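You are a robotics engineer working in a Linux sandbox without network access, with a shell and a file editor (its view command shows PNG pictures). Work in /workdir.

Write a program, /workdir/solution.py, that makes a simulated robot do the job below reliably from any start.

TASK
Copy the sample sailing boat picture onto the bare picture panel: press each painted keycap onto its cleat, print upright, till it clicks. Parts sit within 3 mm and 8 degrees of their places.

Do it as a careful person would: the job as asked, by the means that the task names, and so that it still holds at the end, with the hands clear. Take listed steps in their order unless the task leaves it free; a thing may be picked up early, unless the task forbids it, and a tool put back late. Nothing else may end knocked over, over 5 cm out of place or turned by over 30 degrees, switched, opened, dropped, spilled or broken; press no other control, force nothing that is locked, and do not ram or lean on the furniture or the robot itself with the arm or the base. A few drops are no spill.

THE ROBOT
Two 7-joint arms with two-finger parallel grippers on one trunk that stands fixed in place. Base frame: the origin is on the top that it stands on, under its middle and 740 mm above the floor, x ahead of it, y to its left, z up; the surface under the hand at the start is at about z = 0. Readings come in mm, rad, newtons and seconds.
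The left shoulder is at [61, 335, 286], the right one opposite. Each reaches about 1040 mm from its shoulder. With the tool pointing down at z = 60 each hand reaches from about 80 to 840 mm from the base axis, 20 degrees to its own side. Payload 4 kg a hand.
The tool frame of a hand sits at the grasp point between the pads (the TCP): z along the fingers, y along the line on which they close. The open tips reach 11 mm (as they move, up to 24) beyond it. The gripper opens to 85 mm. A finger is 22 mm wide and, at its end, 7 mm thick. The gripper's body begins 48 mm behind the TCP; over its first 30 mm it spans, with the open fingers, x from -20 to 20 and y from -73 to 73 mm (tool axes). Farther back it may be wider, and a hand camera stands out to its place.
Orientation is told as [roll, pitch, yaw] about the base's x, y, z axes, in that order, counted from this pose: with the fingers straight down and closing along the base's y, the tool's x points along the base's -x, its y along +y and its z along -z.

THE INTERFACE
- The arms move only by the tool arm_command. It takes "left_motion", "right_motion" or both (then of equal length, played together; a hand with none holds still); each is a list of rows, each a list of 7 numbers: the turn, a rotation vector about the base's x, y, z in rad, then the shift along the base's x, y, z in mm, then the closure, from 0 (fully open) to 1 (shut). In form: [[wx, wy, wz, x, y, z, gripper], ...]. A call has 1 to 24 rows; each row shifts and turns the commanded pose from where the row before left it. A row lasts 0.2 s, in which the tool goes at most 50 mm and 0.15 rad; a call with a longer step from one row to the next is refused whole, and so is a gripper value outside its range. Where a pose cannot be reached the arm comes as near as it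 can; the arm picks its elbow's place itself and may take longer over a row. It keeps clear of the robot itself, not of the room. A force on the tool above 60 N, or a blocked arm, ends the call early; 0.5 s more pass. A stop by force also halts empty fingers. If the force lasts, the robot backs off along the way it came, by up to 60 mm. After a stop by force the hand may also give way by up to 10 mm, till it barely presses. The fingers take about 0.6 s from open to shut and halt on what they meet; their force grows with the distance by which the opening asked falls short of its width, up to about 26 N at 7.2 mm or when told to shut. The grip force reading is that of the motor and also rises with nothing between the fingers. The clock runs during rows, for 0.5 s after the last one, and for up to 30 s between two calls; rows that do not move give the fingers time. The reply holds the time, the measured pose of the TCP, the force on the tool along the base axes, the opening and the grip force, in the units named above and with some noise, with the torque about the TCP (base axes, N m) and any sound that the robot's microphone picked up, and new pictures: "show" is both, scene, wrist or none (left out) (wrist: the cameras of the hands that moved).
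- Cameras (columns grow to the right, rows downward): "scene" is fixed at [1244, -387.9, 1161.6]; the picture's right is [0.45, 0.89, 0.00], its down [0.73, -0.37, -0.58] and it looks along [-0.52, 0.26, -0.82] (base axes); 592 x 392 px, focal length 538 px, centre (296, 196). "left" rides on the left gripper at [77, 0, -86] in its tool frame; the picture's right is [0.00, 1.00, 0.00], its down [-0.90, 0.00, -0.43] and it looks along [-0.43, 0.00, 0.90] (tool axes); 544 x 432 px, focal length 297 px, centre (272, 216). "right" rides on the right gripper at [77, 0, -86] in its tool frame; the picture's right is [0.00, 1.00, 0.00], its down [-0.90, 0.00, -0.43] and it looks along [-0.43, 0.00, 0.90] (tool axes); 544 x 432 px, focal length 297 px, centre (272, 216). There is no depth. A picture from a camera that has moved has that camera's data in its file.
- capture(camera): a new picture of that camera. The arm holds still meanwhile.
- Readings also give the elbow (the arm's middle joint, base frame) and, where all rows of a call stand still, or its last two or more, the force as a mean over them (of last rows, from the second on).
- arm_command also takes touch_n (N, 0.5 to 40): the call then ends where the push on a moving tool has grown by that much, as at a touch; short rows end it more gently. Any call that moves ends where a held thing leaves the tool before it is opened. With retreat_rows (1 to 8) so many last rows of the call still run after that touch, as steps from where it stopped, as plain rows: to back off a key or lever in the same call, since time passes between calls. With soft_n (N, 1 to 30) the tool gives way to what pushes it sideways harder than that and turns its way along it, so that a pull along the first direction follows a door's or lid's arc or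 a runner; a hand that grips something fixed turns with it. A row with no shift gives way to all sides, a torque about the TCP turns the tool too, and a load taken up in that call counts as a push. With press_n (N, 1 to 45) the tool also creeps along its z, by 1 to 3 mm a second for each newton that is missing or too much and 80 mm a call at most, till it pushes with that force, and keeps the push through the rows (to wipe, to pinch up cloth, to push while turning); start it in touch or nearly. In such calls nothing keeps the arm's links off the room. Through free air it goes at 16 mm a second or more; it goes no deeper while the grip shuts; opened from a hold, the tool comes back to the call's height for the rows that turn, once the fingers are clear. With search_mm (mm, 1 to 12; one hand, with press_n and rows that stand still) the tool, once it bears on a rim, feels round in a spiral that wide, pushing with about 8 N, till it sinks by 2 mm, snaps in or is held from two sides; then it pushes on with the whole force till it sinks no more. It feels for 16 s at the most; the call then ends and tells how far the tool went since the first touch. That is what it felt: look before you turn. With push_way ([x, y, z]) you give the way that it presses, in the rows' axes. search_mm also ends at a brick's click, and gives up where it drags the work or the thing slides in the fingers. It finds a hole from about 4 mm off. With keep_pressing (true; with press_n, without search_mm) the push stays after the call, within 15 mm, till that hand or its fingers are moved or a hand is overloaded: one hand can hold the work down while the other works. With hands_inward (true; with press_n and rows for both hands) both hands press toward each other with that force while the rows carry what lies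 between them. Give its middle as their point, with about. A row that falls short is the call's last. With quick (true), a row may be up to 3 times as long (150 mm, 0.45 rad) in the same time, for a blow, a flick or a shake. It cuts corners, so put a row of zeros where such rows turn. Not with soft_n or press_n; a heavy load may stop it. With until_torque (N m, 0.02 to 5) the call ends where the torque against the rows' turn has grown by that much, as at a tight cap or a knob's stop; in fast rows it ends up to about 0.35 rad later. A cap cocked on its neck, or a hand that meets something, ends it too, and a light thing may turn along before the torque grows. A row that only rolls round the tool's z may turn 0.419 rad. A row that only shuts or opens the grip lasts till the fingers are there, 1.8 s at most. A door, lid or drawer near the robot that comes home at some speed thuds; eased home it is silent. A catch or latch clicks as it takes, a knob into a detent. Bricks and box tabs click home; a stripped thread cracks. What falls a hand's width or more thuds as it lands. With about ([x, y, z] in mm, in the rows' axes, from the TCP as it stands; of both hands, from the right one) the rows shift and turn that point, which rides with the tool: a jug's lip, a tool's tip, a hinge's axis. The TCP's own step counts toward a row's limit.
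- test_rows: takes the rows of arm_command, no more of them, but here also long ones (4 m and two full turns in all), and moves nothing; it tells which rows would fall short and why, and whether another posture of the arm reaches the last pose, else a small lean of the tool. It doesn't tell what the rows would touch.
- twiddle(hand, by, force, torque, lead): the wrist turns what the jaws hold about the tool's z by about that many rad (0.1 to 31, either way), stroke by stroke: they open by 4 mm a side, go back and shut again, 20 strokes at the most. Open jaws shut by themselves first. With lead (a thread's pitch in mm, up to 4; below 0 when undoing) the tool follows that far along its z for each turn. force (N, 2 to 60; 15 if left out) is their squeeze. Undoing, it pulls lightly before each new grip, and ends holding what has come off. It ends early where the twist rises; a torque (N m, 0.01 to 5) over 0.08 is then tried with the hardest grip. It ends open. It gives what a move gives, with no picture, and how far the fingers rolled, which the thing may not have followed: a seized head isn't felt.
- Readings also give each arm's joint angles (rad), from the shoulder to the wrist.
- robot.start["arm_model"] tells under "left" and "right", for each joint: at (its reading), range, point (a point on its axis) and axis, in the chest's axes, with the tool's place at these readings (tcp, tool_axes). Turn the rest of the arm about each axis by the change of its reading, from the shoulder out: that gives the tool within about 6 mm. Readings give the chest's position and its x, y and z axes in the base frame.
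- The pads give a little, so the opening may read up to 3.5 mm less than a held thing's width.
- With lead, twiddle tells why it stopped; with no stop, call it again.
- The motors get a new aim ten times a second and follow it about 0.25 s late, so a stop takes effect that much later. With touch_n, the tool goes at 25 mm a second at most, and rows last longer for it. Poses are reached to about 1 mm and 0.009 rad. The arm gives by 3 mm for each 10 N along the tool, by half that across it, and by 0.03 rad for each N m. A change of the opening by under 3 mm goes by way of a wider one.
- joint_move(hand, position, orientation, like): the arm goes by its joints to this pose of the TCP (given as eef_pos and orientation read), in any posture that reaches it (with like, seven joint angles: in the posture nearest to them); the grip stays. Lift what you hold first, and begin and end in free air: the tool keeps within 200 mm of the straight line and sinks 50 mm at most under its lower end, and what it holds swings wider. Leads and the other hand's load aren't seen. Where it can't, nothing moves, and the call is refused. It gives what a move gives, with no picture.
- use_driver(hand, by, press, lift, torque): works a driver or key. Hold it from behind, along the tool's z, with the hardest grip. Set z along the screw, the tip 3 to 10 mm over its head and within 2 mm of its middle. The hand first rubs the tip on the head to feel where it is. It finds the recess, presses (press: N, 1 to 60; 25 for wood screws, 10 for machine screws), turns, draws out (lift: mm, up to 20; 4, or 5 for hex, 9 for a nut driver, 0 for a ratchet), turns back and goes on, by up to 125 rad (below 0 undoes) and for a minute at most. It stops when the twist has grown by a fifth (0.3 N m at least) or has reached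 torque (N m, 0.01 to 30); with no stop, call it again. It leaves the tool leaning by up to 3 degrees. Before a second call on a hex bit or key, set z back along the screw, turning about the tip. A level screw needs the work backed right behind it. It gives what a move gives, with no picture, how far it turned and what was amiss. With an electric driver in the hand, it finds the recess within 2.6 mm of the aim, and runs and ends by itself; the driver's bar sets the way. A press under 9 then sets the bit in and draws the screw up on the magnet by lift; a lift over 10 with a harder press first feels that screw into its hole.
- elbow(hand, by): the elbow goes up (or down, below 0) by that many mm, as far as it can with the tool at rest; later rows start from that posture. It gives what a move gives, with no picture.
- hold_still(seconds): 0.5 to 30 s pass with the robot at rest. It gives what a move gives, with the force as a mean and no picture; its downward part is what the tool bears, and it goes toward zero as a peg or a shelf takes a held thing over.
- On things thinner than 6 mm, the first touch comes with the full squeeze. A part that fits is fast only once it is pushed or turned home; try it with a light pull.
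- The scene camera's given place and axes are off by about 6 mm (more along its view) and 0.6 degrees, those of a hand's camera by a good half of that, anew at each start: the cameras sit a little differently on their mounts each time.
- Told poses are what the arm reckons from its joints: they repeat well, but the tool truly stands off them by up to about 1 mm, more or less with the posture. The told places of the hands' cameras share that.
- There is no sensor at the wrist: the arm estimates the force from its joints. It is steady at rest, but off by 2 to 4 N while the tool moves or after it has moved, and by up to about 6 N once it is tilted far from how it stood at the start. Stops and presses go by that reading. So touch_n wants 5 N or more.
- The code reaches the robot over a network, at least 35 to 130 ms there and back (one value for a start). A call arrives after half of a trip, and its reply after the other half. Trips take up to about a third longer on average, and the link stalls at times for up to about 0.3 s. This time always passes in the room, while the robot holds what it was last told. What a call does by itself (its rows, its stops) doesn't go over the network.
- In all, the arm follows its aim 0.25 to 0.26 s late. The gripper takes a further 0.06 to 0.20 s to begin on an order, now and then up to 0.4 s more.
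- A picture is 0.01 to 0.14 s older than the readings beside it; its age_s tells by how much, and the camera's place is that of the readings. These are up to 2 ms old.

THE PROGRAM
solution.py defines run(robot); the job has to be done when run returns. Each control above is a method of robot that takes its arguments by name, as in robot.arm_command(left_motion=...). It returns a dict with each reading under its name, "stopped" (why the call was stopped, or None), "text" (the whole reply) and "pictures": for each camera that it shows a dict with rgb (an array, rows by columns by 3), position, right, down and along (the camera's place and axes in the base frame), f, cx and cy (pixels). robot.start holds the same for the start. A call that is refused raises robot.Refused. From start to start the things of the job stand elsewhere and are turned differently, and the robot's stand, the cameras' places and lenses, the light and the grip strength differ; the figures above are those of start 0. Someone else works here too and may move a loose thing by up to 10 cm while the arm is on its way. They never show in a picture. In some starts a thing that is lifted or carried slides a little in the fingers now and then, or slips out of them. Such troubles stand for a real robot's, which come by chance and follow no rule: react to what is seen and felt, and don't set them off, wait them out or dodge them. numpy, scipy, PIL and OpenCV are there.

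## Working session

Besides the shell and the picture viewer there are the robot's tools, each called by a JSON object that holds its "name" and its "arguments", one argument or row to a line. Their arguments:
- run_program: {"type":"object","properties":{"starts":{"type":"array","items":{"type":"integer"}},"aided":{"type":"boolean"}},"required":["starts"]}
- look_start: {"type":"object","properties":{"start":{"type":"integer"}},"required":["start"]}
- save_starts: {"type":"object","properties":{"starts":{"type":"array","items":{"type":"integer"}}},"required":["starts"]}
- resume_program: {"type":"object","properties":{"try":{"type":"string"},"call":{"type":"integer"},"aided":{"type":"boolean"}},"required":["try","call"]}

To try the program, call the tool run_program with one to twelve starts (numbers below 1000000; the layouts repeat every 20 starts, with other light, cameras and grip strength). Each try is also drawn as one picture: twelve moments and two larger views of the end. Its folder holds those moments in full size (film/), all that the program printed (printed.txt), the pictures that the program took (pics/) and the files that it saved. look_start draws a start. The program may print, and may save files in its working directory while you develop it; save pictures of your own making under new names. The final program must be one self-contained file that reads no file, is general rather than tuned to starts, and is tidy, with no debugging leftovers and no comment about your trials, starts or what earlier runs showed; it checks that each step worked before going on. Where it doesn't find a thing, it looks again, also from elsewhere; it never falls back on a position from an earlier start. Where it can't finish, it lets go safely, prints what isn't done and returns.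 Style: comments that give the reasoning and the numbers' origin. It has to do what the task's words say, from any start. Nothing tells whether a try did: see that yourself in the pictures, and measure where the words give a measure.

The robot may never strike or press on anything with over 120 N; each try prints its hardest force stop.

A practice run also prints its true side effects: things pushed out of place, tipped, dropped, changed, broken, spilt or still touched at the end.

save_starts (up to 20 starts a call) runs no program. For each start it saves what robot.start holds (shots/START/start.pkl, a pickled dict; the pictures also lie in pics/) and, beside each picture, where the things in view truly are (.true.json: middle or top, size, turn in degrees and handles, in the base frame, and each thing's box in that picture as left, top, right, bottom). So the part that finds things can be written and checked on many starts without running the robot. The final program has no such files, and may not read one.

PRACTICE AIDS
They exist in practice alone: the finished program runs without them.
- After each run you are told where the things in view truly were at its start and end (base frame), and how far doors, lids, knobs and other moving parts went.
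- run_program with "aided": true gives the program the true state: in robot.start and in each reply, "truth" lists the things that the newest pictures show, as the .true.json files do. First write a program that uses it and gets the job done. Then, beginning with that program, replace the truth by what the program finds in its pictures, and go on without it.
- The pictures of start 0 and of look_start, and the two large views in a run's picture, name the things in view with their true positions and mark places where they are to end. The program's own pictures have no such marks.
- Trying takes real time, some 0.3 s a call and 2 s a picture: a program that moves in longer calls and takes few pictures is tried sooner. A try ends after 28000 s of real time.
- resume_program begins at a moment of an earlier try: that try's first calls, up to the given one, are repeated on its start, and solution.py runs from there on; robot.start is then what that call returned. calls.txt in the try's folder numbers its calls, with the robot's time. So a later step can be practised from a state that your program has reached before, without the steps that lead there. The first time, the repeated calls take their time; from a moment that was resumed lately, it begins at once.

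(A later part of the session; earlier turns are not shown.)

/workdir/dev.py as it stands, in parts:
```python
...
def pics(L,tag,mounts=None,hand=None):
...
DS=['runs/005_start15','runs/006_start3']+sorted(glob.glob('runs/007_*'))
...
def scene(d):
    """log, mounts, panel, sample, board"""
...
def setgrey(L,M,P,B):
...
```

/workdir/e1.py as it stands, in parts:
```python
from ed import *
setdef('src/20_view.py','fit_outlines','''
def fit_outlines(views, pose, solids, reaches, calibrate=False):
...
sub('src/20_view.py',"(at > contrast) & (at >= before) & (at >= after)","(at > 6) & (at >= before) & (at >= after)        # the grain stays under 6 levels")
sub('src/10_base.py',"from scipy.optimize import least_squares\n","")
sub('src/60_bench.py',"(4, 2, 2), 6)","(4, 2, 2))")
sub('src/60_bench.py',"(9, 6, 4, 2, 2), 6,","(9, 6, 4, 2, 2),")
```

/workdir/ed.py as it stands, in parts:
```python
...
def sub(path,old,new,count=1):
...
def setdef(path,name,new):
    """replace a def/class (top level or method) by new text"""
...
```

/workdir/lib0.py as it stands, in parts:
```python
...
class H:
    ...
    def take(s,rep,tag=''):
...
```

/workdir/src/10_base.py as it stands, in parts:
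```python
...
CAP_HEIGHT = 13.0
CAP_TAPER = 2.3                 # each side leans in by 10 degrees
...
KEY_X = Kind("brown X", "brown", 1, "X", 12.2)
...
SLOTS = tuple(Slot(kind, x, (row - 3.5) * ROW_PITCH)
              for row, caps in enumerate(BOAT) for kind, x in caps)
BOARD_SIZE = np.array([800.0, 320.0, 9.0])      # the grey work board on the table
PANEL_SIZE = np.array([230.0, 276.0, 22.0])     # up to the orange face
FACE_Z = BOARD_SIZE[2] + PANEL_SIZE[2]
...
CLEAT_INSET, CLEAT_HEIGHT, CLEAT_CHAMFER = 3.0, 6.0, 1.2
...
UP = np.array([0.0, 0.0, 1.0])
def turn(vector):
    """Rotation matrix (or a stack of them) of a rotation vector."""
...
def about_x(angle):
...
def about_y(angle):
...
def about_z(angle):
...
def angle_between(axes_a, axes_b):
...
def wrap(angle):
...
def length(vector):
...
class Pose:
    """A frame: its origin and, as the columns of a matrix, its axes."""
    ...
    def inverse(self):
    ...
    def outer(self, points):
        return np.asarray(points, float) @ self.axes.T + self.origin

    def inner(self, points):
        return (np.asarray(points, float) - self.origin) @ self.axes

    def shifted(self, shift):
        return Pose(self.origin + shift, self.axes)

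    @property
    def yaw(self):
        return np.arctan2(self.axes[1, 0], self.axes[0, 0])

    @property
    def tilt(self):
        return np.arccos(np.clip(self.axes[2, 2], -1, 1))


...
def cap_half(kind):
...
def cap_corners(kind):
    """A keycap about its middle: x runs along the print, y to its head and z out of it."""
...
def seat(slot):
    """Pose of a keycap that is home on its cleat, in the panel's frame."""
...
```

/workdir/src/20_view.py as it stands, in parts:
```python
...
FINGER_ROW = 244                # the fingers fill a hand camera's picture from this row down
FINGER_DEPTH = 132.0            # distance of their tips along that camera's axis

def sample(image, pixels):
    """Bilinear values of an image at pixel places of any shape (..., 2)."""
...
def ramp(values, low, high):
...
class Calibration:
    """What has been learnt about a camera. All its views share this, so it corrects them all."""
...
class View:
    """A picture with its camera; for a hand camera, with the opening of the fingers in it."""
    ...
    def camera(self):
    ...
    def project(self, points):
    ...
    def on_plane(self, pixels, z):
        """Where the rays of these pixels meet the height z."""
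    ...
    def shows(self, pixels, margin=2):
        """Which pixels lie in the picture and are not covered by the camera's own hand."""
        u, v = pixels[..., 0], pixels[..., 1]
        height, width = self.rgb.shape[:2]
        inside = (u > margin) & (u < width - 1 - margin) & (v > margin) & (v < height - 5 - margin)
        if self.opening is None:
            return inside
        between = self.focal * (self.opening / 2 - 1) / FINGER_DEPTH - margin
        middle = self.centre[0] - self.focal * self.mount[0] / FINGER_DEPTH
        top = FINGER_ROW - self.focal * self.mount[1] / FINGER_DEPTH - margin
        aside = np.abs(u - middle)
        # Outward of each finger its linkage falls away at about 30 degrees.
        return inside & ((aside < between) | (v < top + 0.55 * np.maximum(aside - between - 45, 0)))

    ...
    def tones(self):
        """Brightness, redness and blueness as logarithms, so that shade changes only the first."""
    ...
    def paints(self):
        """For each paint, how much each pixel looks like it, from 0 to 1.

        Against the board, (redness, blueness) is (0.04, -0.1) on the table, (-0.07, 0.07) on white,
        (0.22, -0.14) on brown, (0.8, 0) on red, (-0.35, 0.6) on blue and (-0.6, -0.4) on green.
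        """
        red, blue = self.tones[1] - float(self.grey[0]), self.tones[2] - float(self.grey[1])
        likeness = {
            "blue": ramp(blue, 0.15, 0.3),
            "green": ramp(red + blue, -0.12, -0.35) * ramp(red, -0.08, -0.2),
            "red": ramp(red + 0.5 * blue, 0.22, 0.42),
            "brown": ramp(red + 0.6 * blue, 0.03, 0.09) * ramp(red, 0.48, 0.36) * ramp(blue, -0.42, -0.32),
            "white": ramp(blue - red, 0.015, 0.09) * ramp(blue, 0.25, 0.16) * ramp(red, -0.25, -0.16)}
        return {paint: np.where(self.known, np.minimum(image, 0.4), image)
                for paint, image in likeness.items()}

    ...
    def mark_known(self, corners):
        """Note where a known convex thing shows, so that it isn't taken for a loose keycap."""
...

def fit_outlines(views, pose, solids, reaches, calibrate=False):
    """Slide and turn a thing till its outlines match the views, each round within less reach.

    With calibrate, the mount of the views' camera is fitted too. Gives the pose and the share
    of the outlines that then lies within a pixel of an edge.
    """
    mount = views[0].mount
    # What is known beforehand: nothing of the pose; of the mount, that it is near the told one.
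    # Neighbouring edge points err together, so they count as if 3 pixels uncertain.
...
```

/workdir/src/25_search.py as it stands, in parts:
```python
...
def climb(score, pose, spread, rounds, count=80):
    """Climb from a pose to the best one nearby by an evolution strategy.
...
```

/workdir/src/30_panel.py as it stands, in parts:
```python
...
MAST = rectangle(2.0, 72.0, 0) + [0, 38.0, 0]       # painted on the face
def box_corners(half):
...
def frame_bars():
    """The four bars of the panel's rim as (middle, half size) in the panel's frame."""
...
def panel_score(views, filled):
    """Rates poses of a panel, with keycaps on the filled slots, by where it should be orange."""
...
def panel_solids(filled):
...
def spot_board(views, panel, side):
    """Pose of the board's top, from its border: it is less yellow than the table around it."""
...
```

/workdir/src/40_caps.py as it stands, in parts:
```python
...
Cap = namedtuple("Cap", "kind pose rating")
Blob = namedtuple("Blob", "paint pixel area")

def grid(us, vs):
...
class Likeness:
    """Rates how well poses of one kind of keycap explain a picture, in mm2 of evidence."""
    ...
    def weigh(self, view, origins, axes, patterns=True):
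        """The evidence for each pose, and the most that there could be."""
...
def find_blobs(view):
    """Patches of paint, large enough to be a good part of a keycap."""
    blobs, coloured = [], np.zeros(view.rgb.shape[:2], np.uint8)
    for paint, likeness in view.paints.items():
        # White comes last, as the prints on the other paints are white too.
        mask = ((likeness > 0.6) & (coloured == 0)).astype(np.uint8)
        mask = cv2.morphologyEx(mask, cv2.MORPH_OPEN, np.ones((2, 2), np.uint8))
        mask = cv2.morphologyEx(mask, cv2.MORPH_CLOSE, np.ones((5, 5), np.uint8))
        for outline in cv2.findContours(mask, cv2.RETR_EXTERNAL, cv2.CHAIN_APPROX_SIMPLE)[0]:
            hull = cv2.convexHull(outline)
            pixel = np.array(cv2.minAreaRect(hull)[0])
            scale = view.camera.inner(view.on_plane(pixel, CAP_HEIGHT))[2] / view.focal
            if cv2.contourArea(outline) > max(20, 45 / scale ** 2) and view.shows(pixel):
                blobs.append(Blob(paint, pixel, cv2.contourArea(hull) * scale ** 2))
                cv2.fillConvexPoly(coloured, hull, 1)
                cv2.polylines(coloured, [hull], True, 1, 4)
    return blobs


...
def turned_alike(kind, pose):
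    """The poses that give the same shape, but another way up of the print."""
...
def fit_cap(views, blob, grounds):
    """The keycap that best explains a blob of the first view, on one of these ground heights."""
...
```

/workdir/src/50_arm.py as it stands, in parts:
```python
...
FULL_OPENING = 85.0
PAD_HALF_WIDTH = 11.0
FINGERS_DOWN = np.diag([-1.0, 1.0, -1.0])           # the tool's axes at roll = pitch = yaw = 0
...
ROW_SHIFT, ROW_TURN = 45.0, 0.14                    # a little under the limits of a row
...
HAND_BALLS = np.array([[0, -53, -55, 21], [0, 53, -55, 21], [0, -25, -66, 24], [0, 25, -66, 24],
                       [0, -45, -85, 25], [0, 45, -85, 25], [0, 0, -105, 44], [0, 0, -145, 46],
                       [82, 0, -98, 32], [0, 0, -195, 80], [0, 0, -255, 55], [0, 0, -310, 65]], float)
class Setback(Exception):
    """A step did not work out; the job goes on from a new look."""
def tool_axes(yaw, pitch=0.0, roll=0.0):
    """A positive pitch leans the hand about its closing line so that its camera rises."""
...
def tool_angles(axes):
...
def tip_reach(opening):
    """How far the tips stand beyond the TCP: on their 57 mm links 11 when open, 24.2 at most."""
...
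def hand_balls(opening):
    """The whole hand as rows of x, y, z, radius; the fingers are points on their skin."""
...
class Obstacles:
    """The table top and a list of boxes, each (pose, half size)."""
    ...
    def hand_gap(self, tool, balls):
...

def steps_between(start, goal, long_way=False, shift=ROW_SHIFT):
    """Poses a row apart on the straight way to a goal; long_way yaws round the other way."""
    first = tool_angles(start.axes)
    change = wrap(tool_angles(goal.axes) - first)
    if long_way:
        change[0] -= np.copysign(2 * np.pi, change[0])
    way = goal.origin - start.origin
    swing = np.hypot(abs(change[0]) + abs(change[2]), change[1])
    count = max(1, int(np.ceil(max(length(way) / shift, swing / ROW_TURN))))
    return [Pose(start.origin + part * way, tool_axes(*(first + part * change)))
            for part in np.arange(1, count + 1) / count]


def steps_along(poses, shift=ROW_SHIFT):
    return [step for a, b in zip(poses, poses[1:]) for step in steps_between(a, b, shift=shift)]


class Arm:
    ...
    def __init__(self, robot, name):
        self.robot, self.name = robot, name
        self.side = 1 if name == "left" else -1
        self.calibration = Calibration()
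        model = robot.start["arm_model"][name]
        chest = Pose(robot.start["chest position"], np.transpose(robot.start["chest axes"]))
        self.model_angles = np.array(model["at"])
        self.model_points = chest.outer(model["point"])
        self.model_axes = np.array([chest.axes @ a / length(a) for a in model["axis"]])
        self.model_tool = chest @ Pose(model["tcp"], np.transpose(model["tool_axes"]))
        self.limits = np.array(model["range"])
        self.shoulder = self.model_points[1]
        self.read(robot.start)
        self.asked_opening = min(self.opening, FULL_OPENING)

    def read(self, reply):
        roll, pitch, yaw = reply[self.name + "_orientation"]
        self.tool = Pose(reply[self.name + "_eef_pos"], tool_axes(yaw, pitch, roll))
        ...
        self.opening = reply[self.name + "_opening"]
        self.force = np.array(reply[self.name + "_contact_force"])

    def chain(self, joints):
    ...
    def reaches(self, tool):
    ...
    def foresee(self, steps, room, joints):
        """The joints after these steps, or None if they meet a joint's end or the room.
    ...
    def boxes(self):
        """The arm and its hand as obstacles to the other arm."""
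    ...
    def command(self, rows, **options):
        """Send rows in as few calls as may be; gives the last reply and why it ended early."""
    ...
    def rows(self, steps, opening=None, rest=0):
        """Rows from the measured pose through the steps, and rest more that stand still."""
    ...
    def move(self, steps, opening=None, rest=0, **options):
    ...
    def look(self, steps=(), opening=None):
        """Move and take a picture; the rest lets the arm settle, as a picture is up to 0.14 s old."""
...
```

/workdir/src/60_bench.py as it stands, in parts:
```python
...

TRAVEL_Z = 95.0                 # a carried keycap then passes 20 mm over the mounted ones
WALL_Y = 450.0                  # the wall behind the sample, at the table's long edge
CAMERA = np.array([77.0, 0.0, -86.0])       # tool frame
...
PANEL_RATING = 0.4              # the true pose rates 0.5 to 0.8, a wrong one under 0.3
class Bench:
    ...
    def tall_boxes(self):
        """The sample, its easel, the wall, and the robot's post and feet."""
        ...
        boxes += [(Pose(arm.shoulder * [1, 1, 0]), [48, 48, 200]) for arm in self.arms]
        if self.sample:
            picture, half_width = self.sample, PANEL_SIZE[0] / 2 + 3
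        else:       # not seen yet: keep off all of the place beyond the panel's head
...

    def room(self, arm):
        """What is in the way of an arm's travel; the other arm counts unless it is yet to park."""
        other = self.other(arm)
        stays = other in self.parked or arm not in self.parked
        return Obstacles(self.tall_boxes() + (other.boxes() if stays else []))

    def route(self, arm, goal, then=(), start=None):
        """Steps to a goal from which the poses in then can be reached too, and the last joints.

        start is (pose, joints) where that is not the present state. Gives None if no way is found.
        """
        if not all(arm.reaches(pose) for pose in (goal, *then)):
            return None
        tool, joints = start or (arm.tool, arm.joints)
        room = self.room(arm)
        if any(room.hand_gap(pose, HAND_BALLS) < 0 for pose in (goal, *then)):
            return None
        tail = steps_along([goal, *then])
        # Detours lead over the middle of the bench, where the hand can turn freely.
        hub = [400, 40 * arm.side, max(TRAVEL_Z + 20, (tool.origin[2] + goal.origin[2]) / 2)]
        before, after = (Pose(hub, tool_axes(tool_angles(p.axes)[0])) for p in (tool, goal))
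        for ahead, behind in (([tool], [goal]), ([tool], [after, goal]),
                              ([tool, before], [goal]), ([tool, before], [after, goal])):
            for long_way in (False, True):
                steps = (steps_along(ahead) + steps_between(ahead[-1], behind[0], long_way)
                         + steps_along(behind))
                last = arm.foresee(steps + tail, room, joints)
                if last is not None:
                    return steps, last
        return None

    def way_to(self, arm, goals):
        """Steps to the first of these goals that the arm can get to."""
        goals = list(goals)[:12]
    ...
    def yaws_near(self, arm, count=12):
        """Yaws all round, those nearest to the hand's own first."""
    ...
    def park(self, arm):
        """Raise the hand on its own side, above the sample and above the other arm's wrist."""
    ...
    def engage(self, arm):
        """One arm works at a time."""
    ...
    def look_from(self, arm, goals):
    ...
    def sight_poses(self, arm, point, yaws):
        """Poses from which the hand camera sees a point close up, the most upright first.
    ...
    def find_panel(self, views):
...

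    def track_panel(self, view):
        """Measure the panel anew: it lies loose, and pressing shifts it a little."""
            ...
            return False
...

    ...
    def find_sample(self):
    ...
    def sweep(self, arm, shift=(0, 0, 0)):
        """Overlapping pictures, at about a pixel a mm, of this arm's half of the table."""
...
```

View /workdir/m.png

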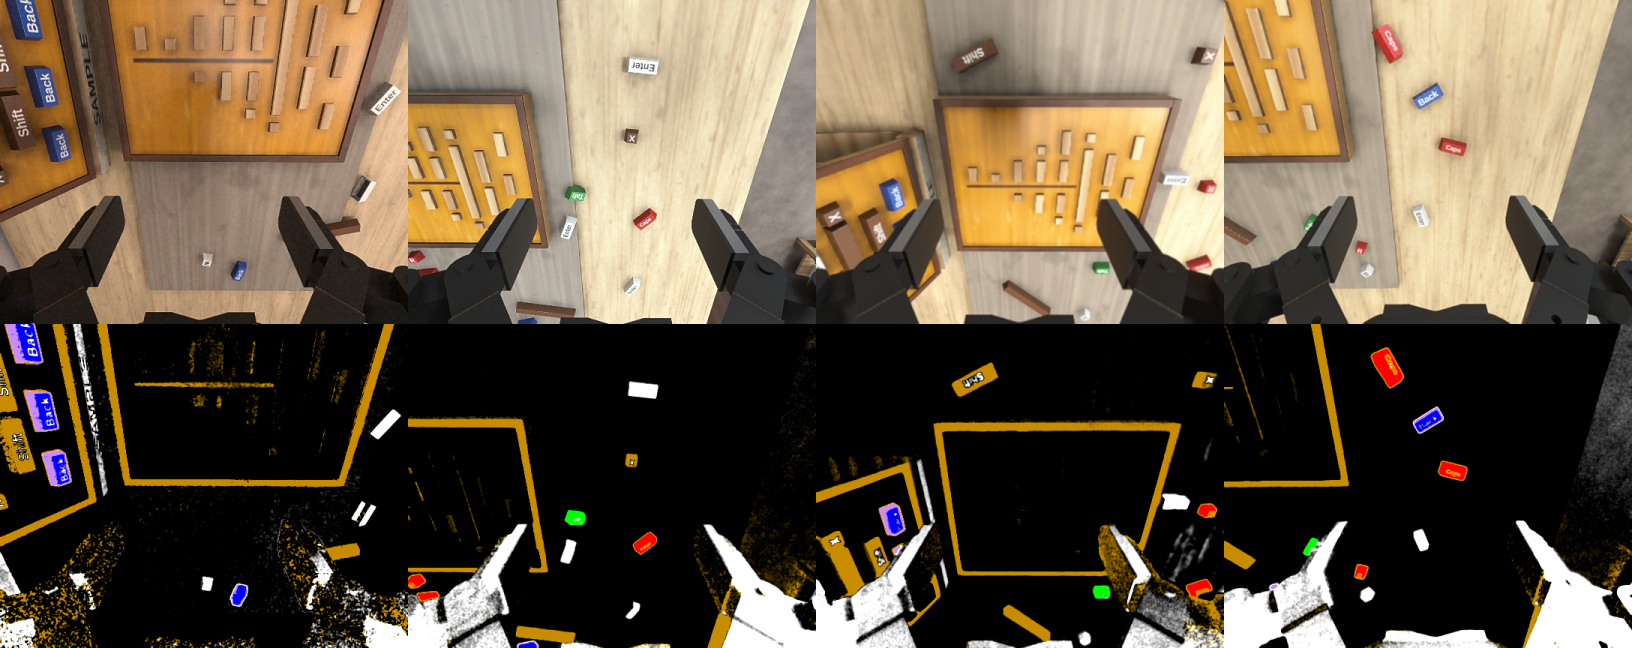

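```bash
cd /workdir && python - <<'EOF'
from ed import *
p='src/20_view.py'
sub(p,'''            "brown": ramp(red + 0.6 * blue, 0.03, 0.09) * ramp(red, 0.48, 0.36) * ramp(blue, -0.42, -0.32),''','''            "brown": (ramp(red + 0.6 * blue, 0.03, 0.09) * ramp(red, 0.48, 0.36)
                      * ramp(np.abs(blue + 0.11), 0.31, 0.21)),''')
sub(p,'''        return {paint: np.where(self.known, np.minimum(image, 0.4), image)
                for paint, image in likeness.items()}''','''        covered = (self.known > 0) | ~self.shows(np.dstack(np.indices(red.shape)[::-1]), 0)
        return {paint: np.where(covered, np.minimum(image, 0.4), image)
                for paint, image in likeness.items()}''')
sub(p,'''        return inside & ((aside < between) | (v < top + 0.55 * np.maximum(aside - between - 45, 0)))''','''        return inside & np.where(aside < between, v < PALM_ROW - margin,
                                 v < top + 0.55 * np.maximum(aside - between - 45, 0))''')
sub(p,'''FINGER_DEPTH =''','''PALM_ROW = 406                  # and between them the gripper's body does from this one
FINGER_DEPTH =''')
sub(p,"# distance of their tips along","# distance of the fingertips along")

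p='src/40_caps.py'
sub(p,'"paint pixel area")','"paint pixel hull")')
sub(p,'''            if cv2.contourArea(outline) > max(20, 45 / scale ** 2) and view.shows(pixel):
                blobs.append(Blob(paint, pixel, cv2.contourArea(hull) * scale ** 2))''','''            if cv2.contourArea(outline) > max(20, 45 / scale ** 2):
                blobs.append(Blob(paint, pixel, hull[:, 0]))''')
open(p,'a').write('''def paint_share(view, kind, pose):
    """How much of a keycap at this pose shows its paint; it bears a pose that is some mm off."""
    return float(np.mean(sample(view.paints[kind.paint], view.project(pose.outer(Likeness(kind).skin)))))


def fit_held(view, kind, tool, grip):
    """A held keycap's pose in the tool's frame, and its rating.

    Between the pads it can only slide and swing in their plane. One picture hardly tells a
    slide along the line of sight, so of poses that fit alike the least changed one wins.
    """
    likeness = Likeness(kind)

    def score(origins, axes):
        evidence, most = likeness.weigh(view, tool.outer(origins), tool.axes @ axes)
        swing = np.linalg.norm(axes - grip.axes, axis=(1, 2))
        return (evidence / np.maximum(most, 100) - 0.15 * swing
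                - np.abs(origins - grip.origin) @ [0.005, 0, 0.02])

    grip, _ = max((climb(score, grip, np.array([1, 0.2, 0.7, 0, 0.04, 0]) * size, 10, 60)
                   for size in (1, 3)), key=lambda result: result[1])
    return Pose(grip.origin * [1, 0, 1], grip.axes), likeness.rating(view, tool @ grip)


''')

p='src/50_arm.py'
sub(p,'''        self.force = np.array(reply[self.name + "_contact_force"])
''','''        self.clicks += any(word in str(reply.get("heard")) for word in ("snap", "click"))
''')
sub(p,'''        self.read(robot.start)
''','''        self.clicks = 0
        self.read(robot.start)
''')
s=open(p).read().rstrip('\n')+'''

    def settle(self, goal, opening=None):
        """Go to a goal close by and take out the mm or so by which the arm misses its aim."""
        for _ in range(4):
            self.move(steps_between(self.tool, goal, shift=20), opening, rest=1)
            if length(goal.origin - self.tool.origin) < 0.35 and angle_between(goal.axes, self.tool.axes) < 0.006:
                break

    def feel(self, shift, newtons, step):
        """Go by shift, in rows of that step, till the push has grown so much; tells if it has.

        The arm is a spring that a move winds up by what it falls short. That is taken back
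        afterwards, or the hand would jump ahead when the fingers open.
        """
        goal = self.tool.shifted(shift)
        _, ended = self.command(self.rows(steps_between(self.tool, goal, shift=step)), touch_n=newtons)
        way = shift / length(shift)
        short = (goal.origin - self.tool.origin) @ way
        if not ended and short > 1.5:
            self.move([self.tool.shifted(-short * way)])
        return bool(ended)

    def set_fingers(self, opening):
        self.move([], opening, rest=2)


'''
open(p,'w').write(s)
sub(p,'''def steps_between(''','''def aloft(tool):
    """This pose, raised till the hand and a keycap in it pass over all that lies on the table."""
    balls = np.vstack([HAND_BALLS, [[0, 0, 18, 22], [0, 48, 3, 14], [0, -48, 3, 14]]])
    lowest = np.min(tool.outer(balls[:, :3])[:, 2] - balls[:, 3])
    return tool.shifted(UP * max(0, FACE_Z + CAP_HEIGHT + 10 - lowest))


def steps_between(''')
sub(p,'''    return [step for a, b in zip(poses, poses[1:]) for step in steps_between(a, b, shift=shift)]''','''    return [step for a, b in zip(poses, poses[1:]) if not a.near(b, 0.01, 0.001)
            for step in steps_between(a, b)]''')
sub(p,'def steps_along(poses, shift=ROW_SHIFT):','def steps_along(poses):')
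sub('src/10_base.py','''    @property
    def yaw(self):''','''    def near(self, other, distance, angle):
        return length(self.origin - other.origin) < distance and angle_between(self.axes, other.axes) < angle

    @property
    def yaw(self):''')

p='src/60_bench.py'
sub(p,'TRAVEL_Z = 95.0                 # a carried keycap then passes 20 mm over the mounted ones\n','')
setdef(p,'room','''
    def room(self, arm):
        """What is in the way of an arm's travel; the other arm counts unless it is yet to park."""
        other = self.other(arm)
        stays = other in self.parked or arm not in self.parked
        return Obstacles(self.tall_boxes() + (other.boxes() if stays else []))
''')
setdef(p,'route','''
    def route(self, arm, goal, then=(), start=None):
        """Steps to a goal from which the poses in then can be reached too, and the last joints.

        start is (pose, joints) where that is not the present state. Gives None if no way is found.
        """
        if not all(arm.reaches(pose) for pose in (goal, *then)):
            return None
        tool, joints = start or (arm.tool, arm.joints)
        room = self.room(arm)
        if any(room.hand_gap(pose, HAND_BALLS) < 0 for pose in (goal, *then)):
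            return None
        first, last = aloft(tool), aloft(goal)
        tail = steps_along([goal, *then])
        # Detours lead over the middle of the bench, where the hand can turn freely.
        hub = [400, 40 * arm.side, max(115, (first.origin[2] + last.origin[2]) / 2)]
        before, after = (Pose(hub, tool_axes(tool_angles(p.axes)[0])) for p in (tool, goal))
        for ahead, behind in (([first], [last]), ([first], [after, last]),
                              ([first, before], [last]), ([first, before], [after, last])):
            for long_way in (False, True):
                steps = (steps_along([tool, *ahead]) + steps_between(ahead[-1], behind[0], long_way)
                         + steps_along([*behind, goal]))
                final = arm.foresee(steps + tail, room, joints)
                if final is not None:
                    return steps, final
        return None
''')
setdef(p,'calibrate','''
    def circle_panel(self, arm):
        """Pictures of the cleats from four sides, places and heights."""
        views, seen = [], []
        for place in ([-45, -45, 100], [45, -45, 135], [45, 10, 100], [-45, 10, 135]):
            yaws = [yaw for yaw in self.yaws_near(arm, 4)
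                    if all(abs(wrap(yaw - old)) > 0.5 for old in seen)]
            views.append(self.look_from(arm, [Pose(self.panel.outer(place), tool_axes(yaw))
                                              for yaw in [*yaws, *self.yaws_near(arm, 8)[1:]]]))
            seen.append(tool_angles(arm.tool.axes)[0])
        return views

    def calibrate(self, arm):
        """Find how the hand camera sits on its mount; gives the arm's pictures of the table.

        An error of the mount turns with the hand while the panel stays, so both can be told.
        """
        for _ in range(3):
            close, wide = self.circle_panel(arm), self.sweep(arm)
            panel, _ = climb(panel_score(close, self.filled), self.panel, [5, 5, 0, 0, 0, 0.02], 6, 40)
            panel, share = fit_outlines(close + wide[1:3], panel, panel_solids(self.filled),
                                        (9, 6, 4, 2, 2), calibrate=True)
            if share > 0.6:         # 0.8 is usual
                self.panel = panel
                return wide
            arm.calibration.mount[:] = 0
            self.seek_panel(arm)
        raise Setback(f"the {arm.name} camera's pictures of the panel do not agree")

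    def find_board(self, views):
        """Find the grey board, and by it each hand camera's colour cast."""
        board, rating = spot_board(views, self.panel, self.side)
        if rating < PANEL_RATING:
            return False
        self.board = board
        flat = grid(np.linspace(-380, 380, 60), np.linspace(-140, 140, 20))
        points = board.outer(np.c_[flat, np.zeros(len(flat))])
        points = points[np.abs(self.panel.inner(points)[:, 0]) > 170]
        for arm in self.arms:
            own = [(view, view.project(points)) for view in views if view.grey is arm.calibration.grey]
            arm.calibration.grey[:] = np.median(np.vstack(
                [sample(np.dstack(view.tones[1:]), pixels)[view.shows(pixels)] for view, pixels in own]), 0)
        return True

    def get_bearings(self):
        """Find the large things and calibrate the cameras; gives pictures of the whole table."""
        views = [View(picture, Calibration(), None if name == "scene" else FULL_OPENING)
                 for name, picture in self.robot.start["pictures"].items()]
        if not self.find_panel(views):
            self.seek_panel(min(self.arms, key=lambda arm: abs(arm.tool.origin[1])))
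        self.side = 1 if np.cos(self.panel.yaw) > 0 else -1     # the panel's head is toward the sample
        self.find_sample()
        arms = self.arms[::-self.side]
        views = [view for arm in arms for view in self.calibrate(arm)]
        if not self.find_board(views):
            views = [view for arm in arms for view in self.sweep(arm, [0, 0, 50])]
            if not self.find_board(views):
                raise Setback("the work board was not found")
        return views
''')
sub(p,'''    def track_panel(self, view):''','''    def seek_panel(self, arm):
        """Look for the panel from high up, at one place after the other."""
        self.engage(arm)
        for x, y in ((500, 0), (400, 60), (620, -60), (620, 60), (400, -60)):
            view = arm.look(self.way_to(arm, [Pose([x, y, 300], tool_axes(yaw)) for yaw in self.yaws_near(arm)]))
            if self.find_panel([view]):
                return
        raise Setback("the panel was not found")

    def track_panel(self, view):''')
sub(p,'''        if self.sample:
''','''        if not self.side:
            return boxes
        if self.sample:
''')
EOF
cat > src/55_hold.py <<'EOF'
# ---------------------------------------------------------------------------------------------
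# Ways to hold a keycap and to set it down
# ---------------------------------------------------------------------------------------------

TIP_CLEARANCE = 3.5             # the fingertips stay so far above a keycap's lower edge
STAND_OFF = 48.0                # back from a hold, the keycap is in full view between the fingers
LEANS = (0, 0.2, -0.2, 0.35, -0.35, 0.5, -0.5, 0.65, -0.65, 0.8, 0.95)      # the camera dips below 0

# tool: where the hand takes it; grip: the keycap's pose in the tool's frame; width: between the
# shut fingers; opening: on the way in; fair: it can go onto its cleat as it is held.
Hold = namedtuple("Hold", "tool grip width opening cost fair")


def backed_off(tool, distance=STAND_OFF):
    return tool @ Pose([0, 0, -distance])


def holds(cap):
    """All ways to take a keycap. The plainest, from above across its middle, costs least.

    Leaning lets the hand reach farther or turn a keycap over. Where the fingers cannot stand
    square to it either, they come askew and square it up as they shut.
    """
    half, axes = cap_half(cap.kind), cap.pose.axes
    upright = cap.pose.tilt < 0.8
    vertical = int(np.argmax(np.abs(axes[2])))
    down = -np.sign(axes[2, vertical]) * axes[:, vertical]
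    for index, sign in itertools.product({0, 1, 2} - {vertical}, (1, -1)):
        width, across = 2 * half[index], sign * axes[:, index]
        if width > 60:
            continue
        along, spare = np.cross(down, across), max(half[3 - index - vertical] - 10, 3)
        yaw, slope = np.arctan2(-across[0], across[1]), np.arcsin(across[2])
        askew = [(slope, 0)] + [(slope / 2, 0), (0, 0)] * int(abs(slope) > 0.1)
        askew += [(0, skew) for skew in (0.3, -0.3, 0.55, -0.55, 0.75, -0.75) if abs(skew) < spare / 8]
        for (roll, skew), lean in itertools.product(askew, LEANS):
            tool = about_z(yaw + skew) @ about_x(roll) @ about_y(lean) @ FINGERS_DOWN
            hinge = np.cross(across, tool[:, 1])
            amiss = np.arcsin(min(length(hinge), 1))
            squared = turn(hinge * amiss / max(length(hinge), 1e-9))
            slant = np.arcsin(tool[:, 2] @ squared @ along)
            # A slanting pad grips with its low corner, so that goes toward the keycap's middle.
            depth = half[vertical] - TIP_CLEARANCE - max(PAD_HALF_WIDTH * abs(np.sin(slant)) - 1, 0)
            ahead = (6 if upright else 2) * np.clip(slant / 0.5, -1, 1)
            opening = width / np.cos(amiss) + 2 * PAD_HALF_WIDTH * np.tan(abs(skew))
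            for slide in np.array([0, 0.5, -0.5, 1, -1]) * spare:
                tips = cap.pose.origin + slide * along + squared @ (depth * down + ahead * along)
                pose = Pose(tips - tip_reach(width - 2) * tool[:, 2], tool)
                held = Pose(cap.pose.origin + slide * (along - squared @ along), squared @ axes)
                fair = upright and index == 1 and amiss < 0.15 and abs(slant) < 0.37 and abs(slide) < 9
                cost = (0.4 * abs(lean) + 0.6 * abs(slant) * upright + 1.5 * amiss
                        + 0.3 * abs(slide) / spare)
                yield Hold(pose, pose.inverse() @ held, width, opening, cost, fair)


def with_room(hold, obstacles):
    """The hold with the fingers as wide and as deep as the things around allow, or None."""
    for lift, margin in itertools.product((0, 1.5, 3), (7, 4.5, 2.5)):
        tool, opening = hold.tool.shifted(lift * UP), hold.opening + 2 * margin
        stages = [(tool, opening), (tool, hold.width - 2), (backed_off(tool, 15), opening),
                  (backed_off(tool, 30), opening), (backed_off(tool), FULL_OPENING)]
        if all(obstacles.hand_gap(pose, hand_balls(width)) > 1.5 for pose, width in stages):
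            return hold._replace(tool=tool, grip=tool.inverse() @ hold.tool @ hold.grip, opening=opening)
    return None


def set_down_leans(kind, grip):
    """(cost, pitch, roll) of the hand for setting down a keycap, the best outcome first.

    Let go within 30 degrees of lying on a face, it settles on that face: it balances at 50.
    Each quarter turn that is then still needed to bring its print up counts against the lean.
    """
    pitches = np.arange(-0.7, 1.06, 0.05)
    leans = [(pitch, 0.0) for pitch in pitches]
    ups = np.c_[np.sin(pitches), np.zeros(len(pitches)), -np.cos(pitches)] @ grip.axes
    options = []
    for face, quarters in enumerate((0, 2, 1, 1, 1, 1)):
        if face in (3, 5) and kind.units > 1:       # it would not stand on its end
            continue
        off = np.arccos(np.clip(-ups @ Likeness(kind).normals[face], -1, 1))
        costs = 3 * quarters + 2 * off + 3 * np.maximum(pitches - 0.85, 0)
        options += [(cost, *lean) for cost, lean, angle in zip(costs, leans, off) if angle < 0.52]
    return sorted(options)


EOF
cat > src/70_stock.py <<'EOF'
# ---------------------------------------------------------------------------------------------
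# Keeping track of the loose keycaps
# ---------------------------------------------------------------------------------------------

CAP_RATING = 0.3                # a keycap at its true pose rates 0.5 to 0.85


class Stock(Bench):
    """The bench with the keycaps that lie about on it."""

    def __init__(self, robot):
        super().__init__(robot)
        self.loose = []

    def panel_boxes(self):
        body = (self.panel @ Pose([0, 0, -PANEL_SIZE[2] / 2]), PANEL_SIZE / 2 + [1, 1, 0])
        bars = [(self.panel @ Pose(middle), half + [1, 1, 0]) for middle, half in frame_bars()]
        mounted = [(self.panel @ seat(slot), cap_half(slot.kind) - [CAP_TAPER, CAP_TAPER, 0])
                   for slot in self.filled]
        cleats = [(self.panel @ Pose([slot.x, slot.y, 0]), [*cap_half(slot.kind)[:2] - CLEAT_INSET, CLEAT_HEIGHT])
                  for slot in SLOTS]
        return [body] + bars + mounted + cleats

    def clutter(self, without=None):
        """Boxes round all that stands or lies on the table and the board."""
        return self.tall_boxes() + self.panel_boxes() + [
            (cap.pose, cap_half(cap.kind) + [0.5, 0.5, 0]) for cap in self.loose if cap is not without]

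    def obstacles(self, without=None):
        board = (self.board @ Pose([0, 0, -BOARD_SIZE[2] / 2]), BOARD_SIZE / 2 + [0.5, 0.5, 0])
        return Obstacles(self.clutter(without) + [board])

    def grounds(self, place, reach):
        """The heights of the table, the board and the panel, as far as they lie within reach."""
        on_panel = np.min(PANEL_SIZE[:2] / 2 - np.abs(self.panel.inner(place)[:2]))
        on_board = np.min(BOARD_SIZE[:2] / 2 - np.abs(self.board.inner(place)[:2]))
        heights = [FACE_Z] * bool(on_panel > -reach)
        if on_panel < reach:
            heights += [0.0] * bool(on_board < reach) + [BOARD_SIZE[2]] * bool(on_board > -reach)
        return heights

    def mask(self, view):
        """Mark the things in a picture that have the keycaps' colours but are no loose keycaps."""
        for pose, half in self.tall_boxes()[:-1]:
            view.mark_known(pose.outer(box_corners(half)))
        for middle, half in frame_bars():
            view.mark_known(self.panel.outer(middle + box_corners(half + 1.5)))
        view.mark_known(self.panel.outer(MAST * [2, 1, 1]))
        for slot in self.filled:
            view.mark_known((self.panel @ seat(slot)).outer(box_corners(cap_half(slot.kind) + 1)))

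    def in_full_view(self, view, cap):
        pixels = view.project(cap.pose.outer(cap_corners(cap.kind)))
        sight = np.linspace(cap.pose.origin, view.camera.origin, 40)
        return bool(view.shows(pixels).all()) and Obstacles(self.clutter(cap)).gap(sight) > 0

    def take_stock(self, view):
        """Bring the list of loose keycaps up to date with a picture."""
        self.mask(view)
        self.loose = [cap for cap in self.loose
                      if not self.in_full_view(view, cap) or paint_share(view, cap.kind, cap.pose) > 0.15]
        for blob in find_blobs(view):
            place = view.on_plane(blob.pixel, CAP_HEIGHT)
            on_table = 20 < place[0] < 1020 and -380 < self.side * place[1] < WALL_Y - 20
            if not (on_table and view.shows(blob.hull, 3).all() and length(place - view.camera.origin) < 480):
                continue
            if any(cap.kind.paint == blob.paint and self.covers(view, cap, blob.pixel) for cap in self.loose):
                continue
            cap = fit_cap([view], blob, self.grounds(place, 20))
            if cap.rating > CAP_RATING + 0.1:
                self.note(cap)

    @staticmethod
    def covers(view, cap, pixel):
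        outline = cv2.convexHull(view.project(cap.pose.outer(cap_corners(cap.kind))).astype(np.float32))
        return cv2.pointPolygonTest(outline, tuple(map(float, pixel)), False) >= 0

    def note(self, cap):
        """List a keycap in place of any that was thought to lie there."""
        def within(a, b):
            return np.all(np.abs(b.pose.inner(a.pose.origin)) < cap_half(b.kind) + 3)

        self.loose = [old for old in self.loose if not (within(old, cap) or within(cap, old))] + [cap]

    def forget(self, cap):
        self.loose = [old for old in self.loose if old is not cap]

    def identify(self, views, cap):
        """Measure anew the keycap of this paint that lies nearest to where cap was seen."""
        self.take_stock(views[0])
        expected = views[0].project(cap.pose.origin)
        blobs = [blob for blob in find_blobs(views[0]) if blob.paint == cap.kind.paint
                 and length(blob.pixel - expected) < 40 + cap_half(cap.kind)[0]]
        self.forget(cap)
        if blobs:
            blob = min(blobs, key=lambda blob: length(blob.pixel - expected))
            found = fit_cap(views, blob, self.grounds(cap.pose.origin, 20))
            if found.rating > CAP_RATING:
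                self.note(found)
                return found
        return None

    def free_spots(self, arm, kind):
        """Level places with room round them, best where the arm can lean every way."""
        clutter, reach = Obstacles(self.clutter()), cap_half(kind)[0]
        spots = []
        for x, y in grid(range(200, 720, 25), range(-280, 200, 25)):
            grounds = self.grounds([x, self.side * y, 0], reach + 20)
            spot = np.array([x, self.side * y, grounds[0]])
            room = clutter.gap(spot[None] + 10 * UP, table=False) - reach
            if len(grounds) == 1 and spot[2] < FACE_Z and room > 20:
                spots.append((abs(length((spot - arm.shoulder)[:2]) - 480) - 2 * min(room, 100), spot))
        chosen = []
        for _, spot in sorted(spots, key=lambda pair: pair[0]):
            if all(length(spot - other) > 60 for other in chosen):
                chosen.append(spot)
        return chosen[:6]


EOF
cat > src/80_job.py <<'EOF'
# ---------------------------------------------------------------------------------------------
# The job
# ---------------------------------------------------------------------------------------------

TOUCH = 6.0                     # N; the force reading strays by up to 4 while the tool moves
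PRESS = 20.0                    # N; a keycap clicks at about 13
RELEASE_OPENING = 21.5          # clear of the keycap and of its neighbours in the next rows
# Where to try next if a keycap hangs on its cleat's rim; the cleat takes it from 1.5 mm off.
HOPS = ((0, 0), (1.8, 0), (-1.8, 0), (0, 1.5), (0, -1.5), (3.6, 0), (-3.6, 0))
MOST_SETBACKS = 30


class Job(Stock):
    def __init__(self, robot):
        super().__init__(robot)
        self.held = None            # (arm, kind, grip) while a keycap is in a hand
        self.troubles = []          # the places of the keycaps with which something went wrong

    def free_slots(self, kind):
        return [slot for slot in SLOTS if slot.kind == kind and slot not in self.filled]

    def effort(self, arm, place):
        """How awkward a place is for an arm, in mm beyond its easy reach; a change of arms counts."""
        distance = length((place - arm.shoulder)[:2])
        return max(distance - 700, 300 - distance, 0) + 40 * (arm in self.parked)

    def next_cap(self):
        """Plain cases come first, which makes room for the others, and failed ones come last."""
        def awkwardness(cap):
            failures = sum(length(cap.pose.origin - place) < 20 for place in self.troubles)
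            return (min(self.effort(arm, cap.pose.origin) + 0.02 * length(cap.pose.origin - arm.shoulder)
                        for arm in self.arms) + 100 * cap.pose.tilt + 500 * failures + 2 * cap.kind.units)

        paints = {slot.kind.paint for slot in SLOTS if slot not in self.filled}
        return min((cap for cap in self.loose if cap.kind.paint in paints), key=awkwardness, default=None)

    def look_at(self, place, height=0):
        """A picture of a place, by the arm that has it easier."""
        for arm in sorted(self.arms, key=lambda arm: self.effort(arm, place)):
            poses = [pose.shifted(height * UP) for pose in self.sight_poses(arm, place, self.yaws_near(arm))]
            room = self.room(arm)
            poses = [pose for pose in poses if room.hand_gap(pose, hand_balls(FULL_OPENING)) > 5]
            if any(self.route(arm, pose) for pose in poses[:12]):
                return self.look_from(arm, poses)
        raise Setback(f"no arm gets a view of {place.round()}")

    def over_seat(self, slot, grip, height):
        """The tool's pose that holds a keycap so high over its seat."""
        return (self.panel @ seat(slot) @ grip.inverse()).shifted(height * UP)

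    def mounting_poses(self, arm, kind, grip):
        return [self.over_seat(slot, grip, 0) for slot in self.free_slots(kind)]

    def set_down_poses(self, arm, kind, grip):
        """Poses in which a held keycap, or else a fingertip, all but touches a free spot."""
        obstacles, spots = self.obstacles(), self.free_spots(arm, kind)
        corners = grip.outer(cap_corners(kind))
        width = np.ptp(corners[:, 1])
        points = np.vstack([corners, hand_balls(width)[:, :3]])
        leans = set_down_leans(kind, grip)
        leans = [lean for lean in leans if lean[0] < leans[0][0] + 1][::2]
        for (_, pitch, roll), spot, yaw in itertools.product(leans, spots, self.yaws_near(arm, 8)):
            axes = tool_axes(yaw, pitch, roll)
            pose = Pose(spot - axes @ grip.origin, axes)
            pose = pose.shifted(UP * (spot[2] + 1 - pose.outer(points)[:, 2].min()))
            if (arm.reaches(pose) and obstacles.hand_gap(pose, hand_balls(width + 12)) > 0.5
                    and obstacles.hand_gap(pose, HAND_BALLS) > 4):
                yield pose

    def plan(self, cap):
        """Choose the arm, the hold, and whether the keycap goes to its cleat or first to a free spot."""
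        options = []
        for hold in holds(cap):
            arms = [arm for arm in self.arms if arm.reaches(hold.tool) and arm.reaches(backed_off(hold.tool))]
            leans = arms and set_down_leans(cap.kind, hold.grip)
            for arm in arms:
                cost = hold.cost + 0.3 * (arm in self.parked) + 0.06 * angle_between(arm.tool.axes, hold.tool.axes)
                cost -= 0.15 * arm.tool.near(backed_off(hold.tool), 10, 0.12)
                if hold.fair:
                    options.append((cost, arm, hold, True))
                if leans:
                    options.append((cost + 1 + leans[0][0], arm, hold, False))
        obstacles, tries = self.obstacles(without=cap), Counter()
        for _, arm, hold, direct in sorted(options, key=lambda option: option[0]):
            hold = tries[arm, direct] < 25 and with_room(hold, obstacles)
            if not hold:
                continue
            tries[arm, direct] += 1
            lifted = aloft(hold.tool)
            found = self.route(arm, backed_off(hold.tool), [hold.tool, lifted])
            goals = (self.mounting_poses if direct else self.set_down_poses)(arm, cap.kind, hold.grip)
            if found and any(self.route(arm, goal, start=(lifted, found[1])) for goal in itertools.islice(goals, 8)):
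                return arm, hold, direct
        raise Setback(f"no way to take the {cap.kind.name}")

    def study(self, cap):
        """Measure a keycap from two sides; this ends with an open hand ready over it."""
        views = [self.look_at(cap.pose.origin)]
        for _ in range(6):
            newest = views[-1]
            apart = [view for view in views if length(view.camera.origin - newest.camera.origin) > 45]
            found = self.identify([newest] + apart[-1:], cap)
            if not found:
                self.take_stock(self.look_at(cap.pose.origin, height=110))
                raise Setback(f"the {cap.kind.name} is not where it was seen")
            cap = found
            if not self.free_slots(cap.kind):
                raise Setback(f"no cleat is free for a {cap.kind.name}")
            if apart and self.slot_under(cap):
                return cap, None
            arm, hold, direct = self.plan(cap)
            ready = backed_off(hold.tool)
            if apart and arm.tool.near(ready, 12, 0.16):
                return cap, (arm, hold, direct)
            if not apart and length(ready.outer(CAMERA) - newest.camera.origin) < 55:
                sides = [aloft(ready @ Pose([0, side, 0])) for side in (60, -60)]
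                views.append(self.look_from(arm, sides + [aloft(ready).shifted(60 * UP)]))
                self.mask(views[-1])
            views.append(self.look_from(arm, [ready]))
        raise Setback(f"the pictures of the {cap.kind.name} do not agree")

    def slot_under(self, cap):
        """The slot on whose cleat a keycap sits the right way up, if any."""
        poses = [cap.pose] if cap.kind.legend else turned_alike(cap.kind, cap.pose)
        return next((slot for slot in self.free_slots(cap.kind) for pose in poses
                     if pose.near(self.panel @ seat(slot), 3.5, 0.14)), None)

    def pick(self, arm, cap, hold):
        arm.set_fingers(hold.opening)
        arm.settle(backed_off(hold.tool, 20))
        if arm.feel(hold.tool.origin - arm.tool.origin, TOUCH + 2, 5):
            raise Setback(f"the fingers met something on the way to the {cap.kind.name}")
        arm.settle(hold.tool)
        arm.set_fingers(0)
        self.forget(cap)
        # The taper and the give of the pads take up to 5 mm off the width.
        if not -6 < arm.opening - hold.width < 1.5:
            arm.set_fingers(hold.opening)
            raise Setback(f"the fingers missed the {cap.kind.name}")
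        self.held = arm, cap.kind, hold.grip
        if arm.feel(10 * UP, TOUCH + 4, 5):
            arm.set_fingers(hold.opening)
            raise Setback(f"the {cap.kind.name} did not come up")

    def set_down(self):
        arm, kind, grip = self.held
        poses = itertools.islice(self.set_down_poses(arm, kind, grip), 12)
        arm.move(self.way_to(arm, [pose.shifted(12 * UP) for pose in poses]), rest=1)
        if arm.feel(-14 * UP, TOUCH, 2):
            arm.move([arm.tool.shifted(0.5 * UP)])
        self.held = None
        arm.set_fingers(arm.opening + 12)
        arm.move(steps_between(arm.tool, arm.tool.shifted(25 * UP), shift=12))

    def mount(self):
        """Carry the held keycap to a free cleat, ease it on and press till it clicks."""
        arm, kind, grip = self.held
        for _ in range(3):
            view = arm.look(self.way_to(arm, [pose.shifted(22 * UP) for pose in self.mounting_poses(*self.held)]))
            if self.track_panel(view):
                break
            self.seek_panel(arm)
        else:
            raise Setback("the panel could not be measured")
        slot = min(self.free_slots(kind), key=lambda slot: length(self.over_seat(slot, grip, 0).origin - arm.tool.origin))
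        grip, rating = fit_held(view, kind, arm.tool, grip)
        if rating < CAP_RATING:
            raise Setback(f"the {kind.name} does not sit in the fingers as it should")
        self.held = arm, kind, grip
        clicks = arm.clicks
        for hop in HOPS:
            home = self.over_seat(slot, grip, 0).shifted(self.panel.axes[:, :2] @ hop)
            arm.settle(home.shifted((CLEAT_HEIGHT + 3) * UP))
            arm.feel(-(CLEAT_HEIGHT + 7) * UP, TOUCH, 1.5)
            if arm.clicks > clicks or arm.tool.origin[2] - home.origin[2] < CLEAT_HEIGHT / 2:
                break
            arm.move([arm.tool.shifted(4 * UP)])
        else:
            raise Setback(f"the {kind.name} does not go onto its cleat")
        if arm.clicks == clicks:
            arm.feel(-16 * UP, PRESS, 2)
        self.held = None
        arm.set_fingers(RELEASE_OPENING)
        arm.move(steps_between(arm.tool, arm.tool.shifted(20 * UP), shift=10))
        self.confirm(arm, slot, arm.clicks > clicks)

    def press_home(self, slot):
        """Press with the shut fingertips on a keycap that sits on its cleat."""
        arm = self.working_arm()
        top = (self.panel @ seat(slot)).origin + (CAP_HEIGHT / 2 + tip_reach(0)) * UP
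        steps = self.way_to(arm, [Pose(top + 8 * UP, tool_axes(self.panel.yaw + yaw)) for yaw in (0, np.pi)])
        arm.move(steps, 0)
        arm.settle(steps[-1])
        pressed = arm.feel(-32 * UP, PRESS + 8, 2)
        arm.move([arm.tool.shifted(15 * UP)])
        self.confirm(arm, slot, pressed)

    def confirm(self, arm, slot, fast):
        """Count a slot as filled if its keycap is fast and is seen there, print upright."""
        view = arm.look([arm.tool.shifted(25 * UP)], FULL_OPENING)
        self.track_panel(view, self.filled | {slot})
        self.mask(view)
        cap = self.seen_on(view, slot)
        if fast and cap.rating > CAP_RATING and self.slot_under(cap) == slot:
            self.filled.add(slot)
            self.note(cap)
            self.forget(cap)
        else:
            self.note(cap)
            raise Setback(f"the {slot.kind.name} " + ("is not seen in its place" if fast else "did not click"))

    def seen_on(self, view, slot):
        likeness = Likeness(slot.kind)
        poses = turned_alike(slot.kind, self.panel @ seat(slot))
        # An X reads the same after half a turn.
        pose, _ = max((climb(likeness.score([view]), pose, [0.7, 0.7, 0, 0, 0, 0.02], 5, 30)
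                       for pose in (poses[:2] if slot.kind == KEY_X else poses)), key=lambda result: result[1])
        return Cap(slot.kind, pose, likeness.rating(view, pose))

    def working_arm(self):
        return next((arm for arm in self.arms if arm not in self.parked), self.arms[self.side > 0])

    def advance(self, cap):
        """Bring a keycap one step on: onto its cleat, or to where it is easier to take."""
        cap, plan = self.study(cap)
        if plan is None:
            self.press_home(self.slot_under(cap))
            return
        arm, hold, direct = plan
        self.pick(arm, cap, hold)
        if direct:
            self.mount()
        else:
            self.set_down()
            self.take_stock(self.look_at(arm.tool.outer(hold.grip.origin) - 25 * UP))

    def recover(self):
        """After a setback: free the hand, raise it, and see what lies under it now."""
        arm = self.working_arm()
        if self.held and (arm.opening < 6 or arm.asked_opening > 0):
            self.held = None
        arm.move(steps_between(arm.tool, aloft(arm.tool), shift=15))
        if self.held:
            self.set_down()
        self.take_stock(self.look_at(arm.tool.origin * [1, 1, 0], height=110))

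    def search(self, number):
        """Go over the whole table again, each time from other places."""
        self.seek_panel(self.working_arm())
        shift = ([-50, 0, 20], [40, 40, -30], [0, -40, 50])[number % 3]
        for arm in sorted(self.arms, key=lambda arm: arm in self.parked):
            for view in self.sweep(arm, shift):
                self.take_stock(view)

    def work(self):
        for view in self.get_bearings():
            self.take_stock(view)
        searches, upset = 0, False
        while len(self.filled) < len(SLOTS) and len(self.troubles) < MOST_SETBACKS and searches < 8:
            cap = self.next_cap()
            try:
                if upset or self.held:
                    upset, cap = False, None
                    self.recover()
                elif cap:
                    self.advance(cap)
                else:
                    searches += 1
                    self.search(searches)
            except Setback as setback:
                print(f"Setback: {setback}.")
                self.troubles.append(cap.pose.origin if cap else np.zeros(3))
                upset = cap is not None

    def leave(self):
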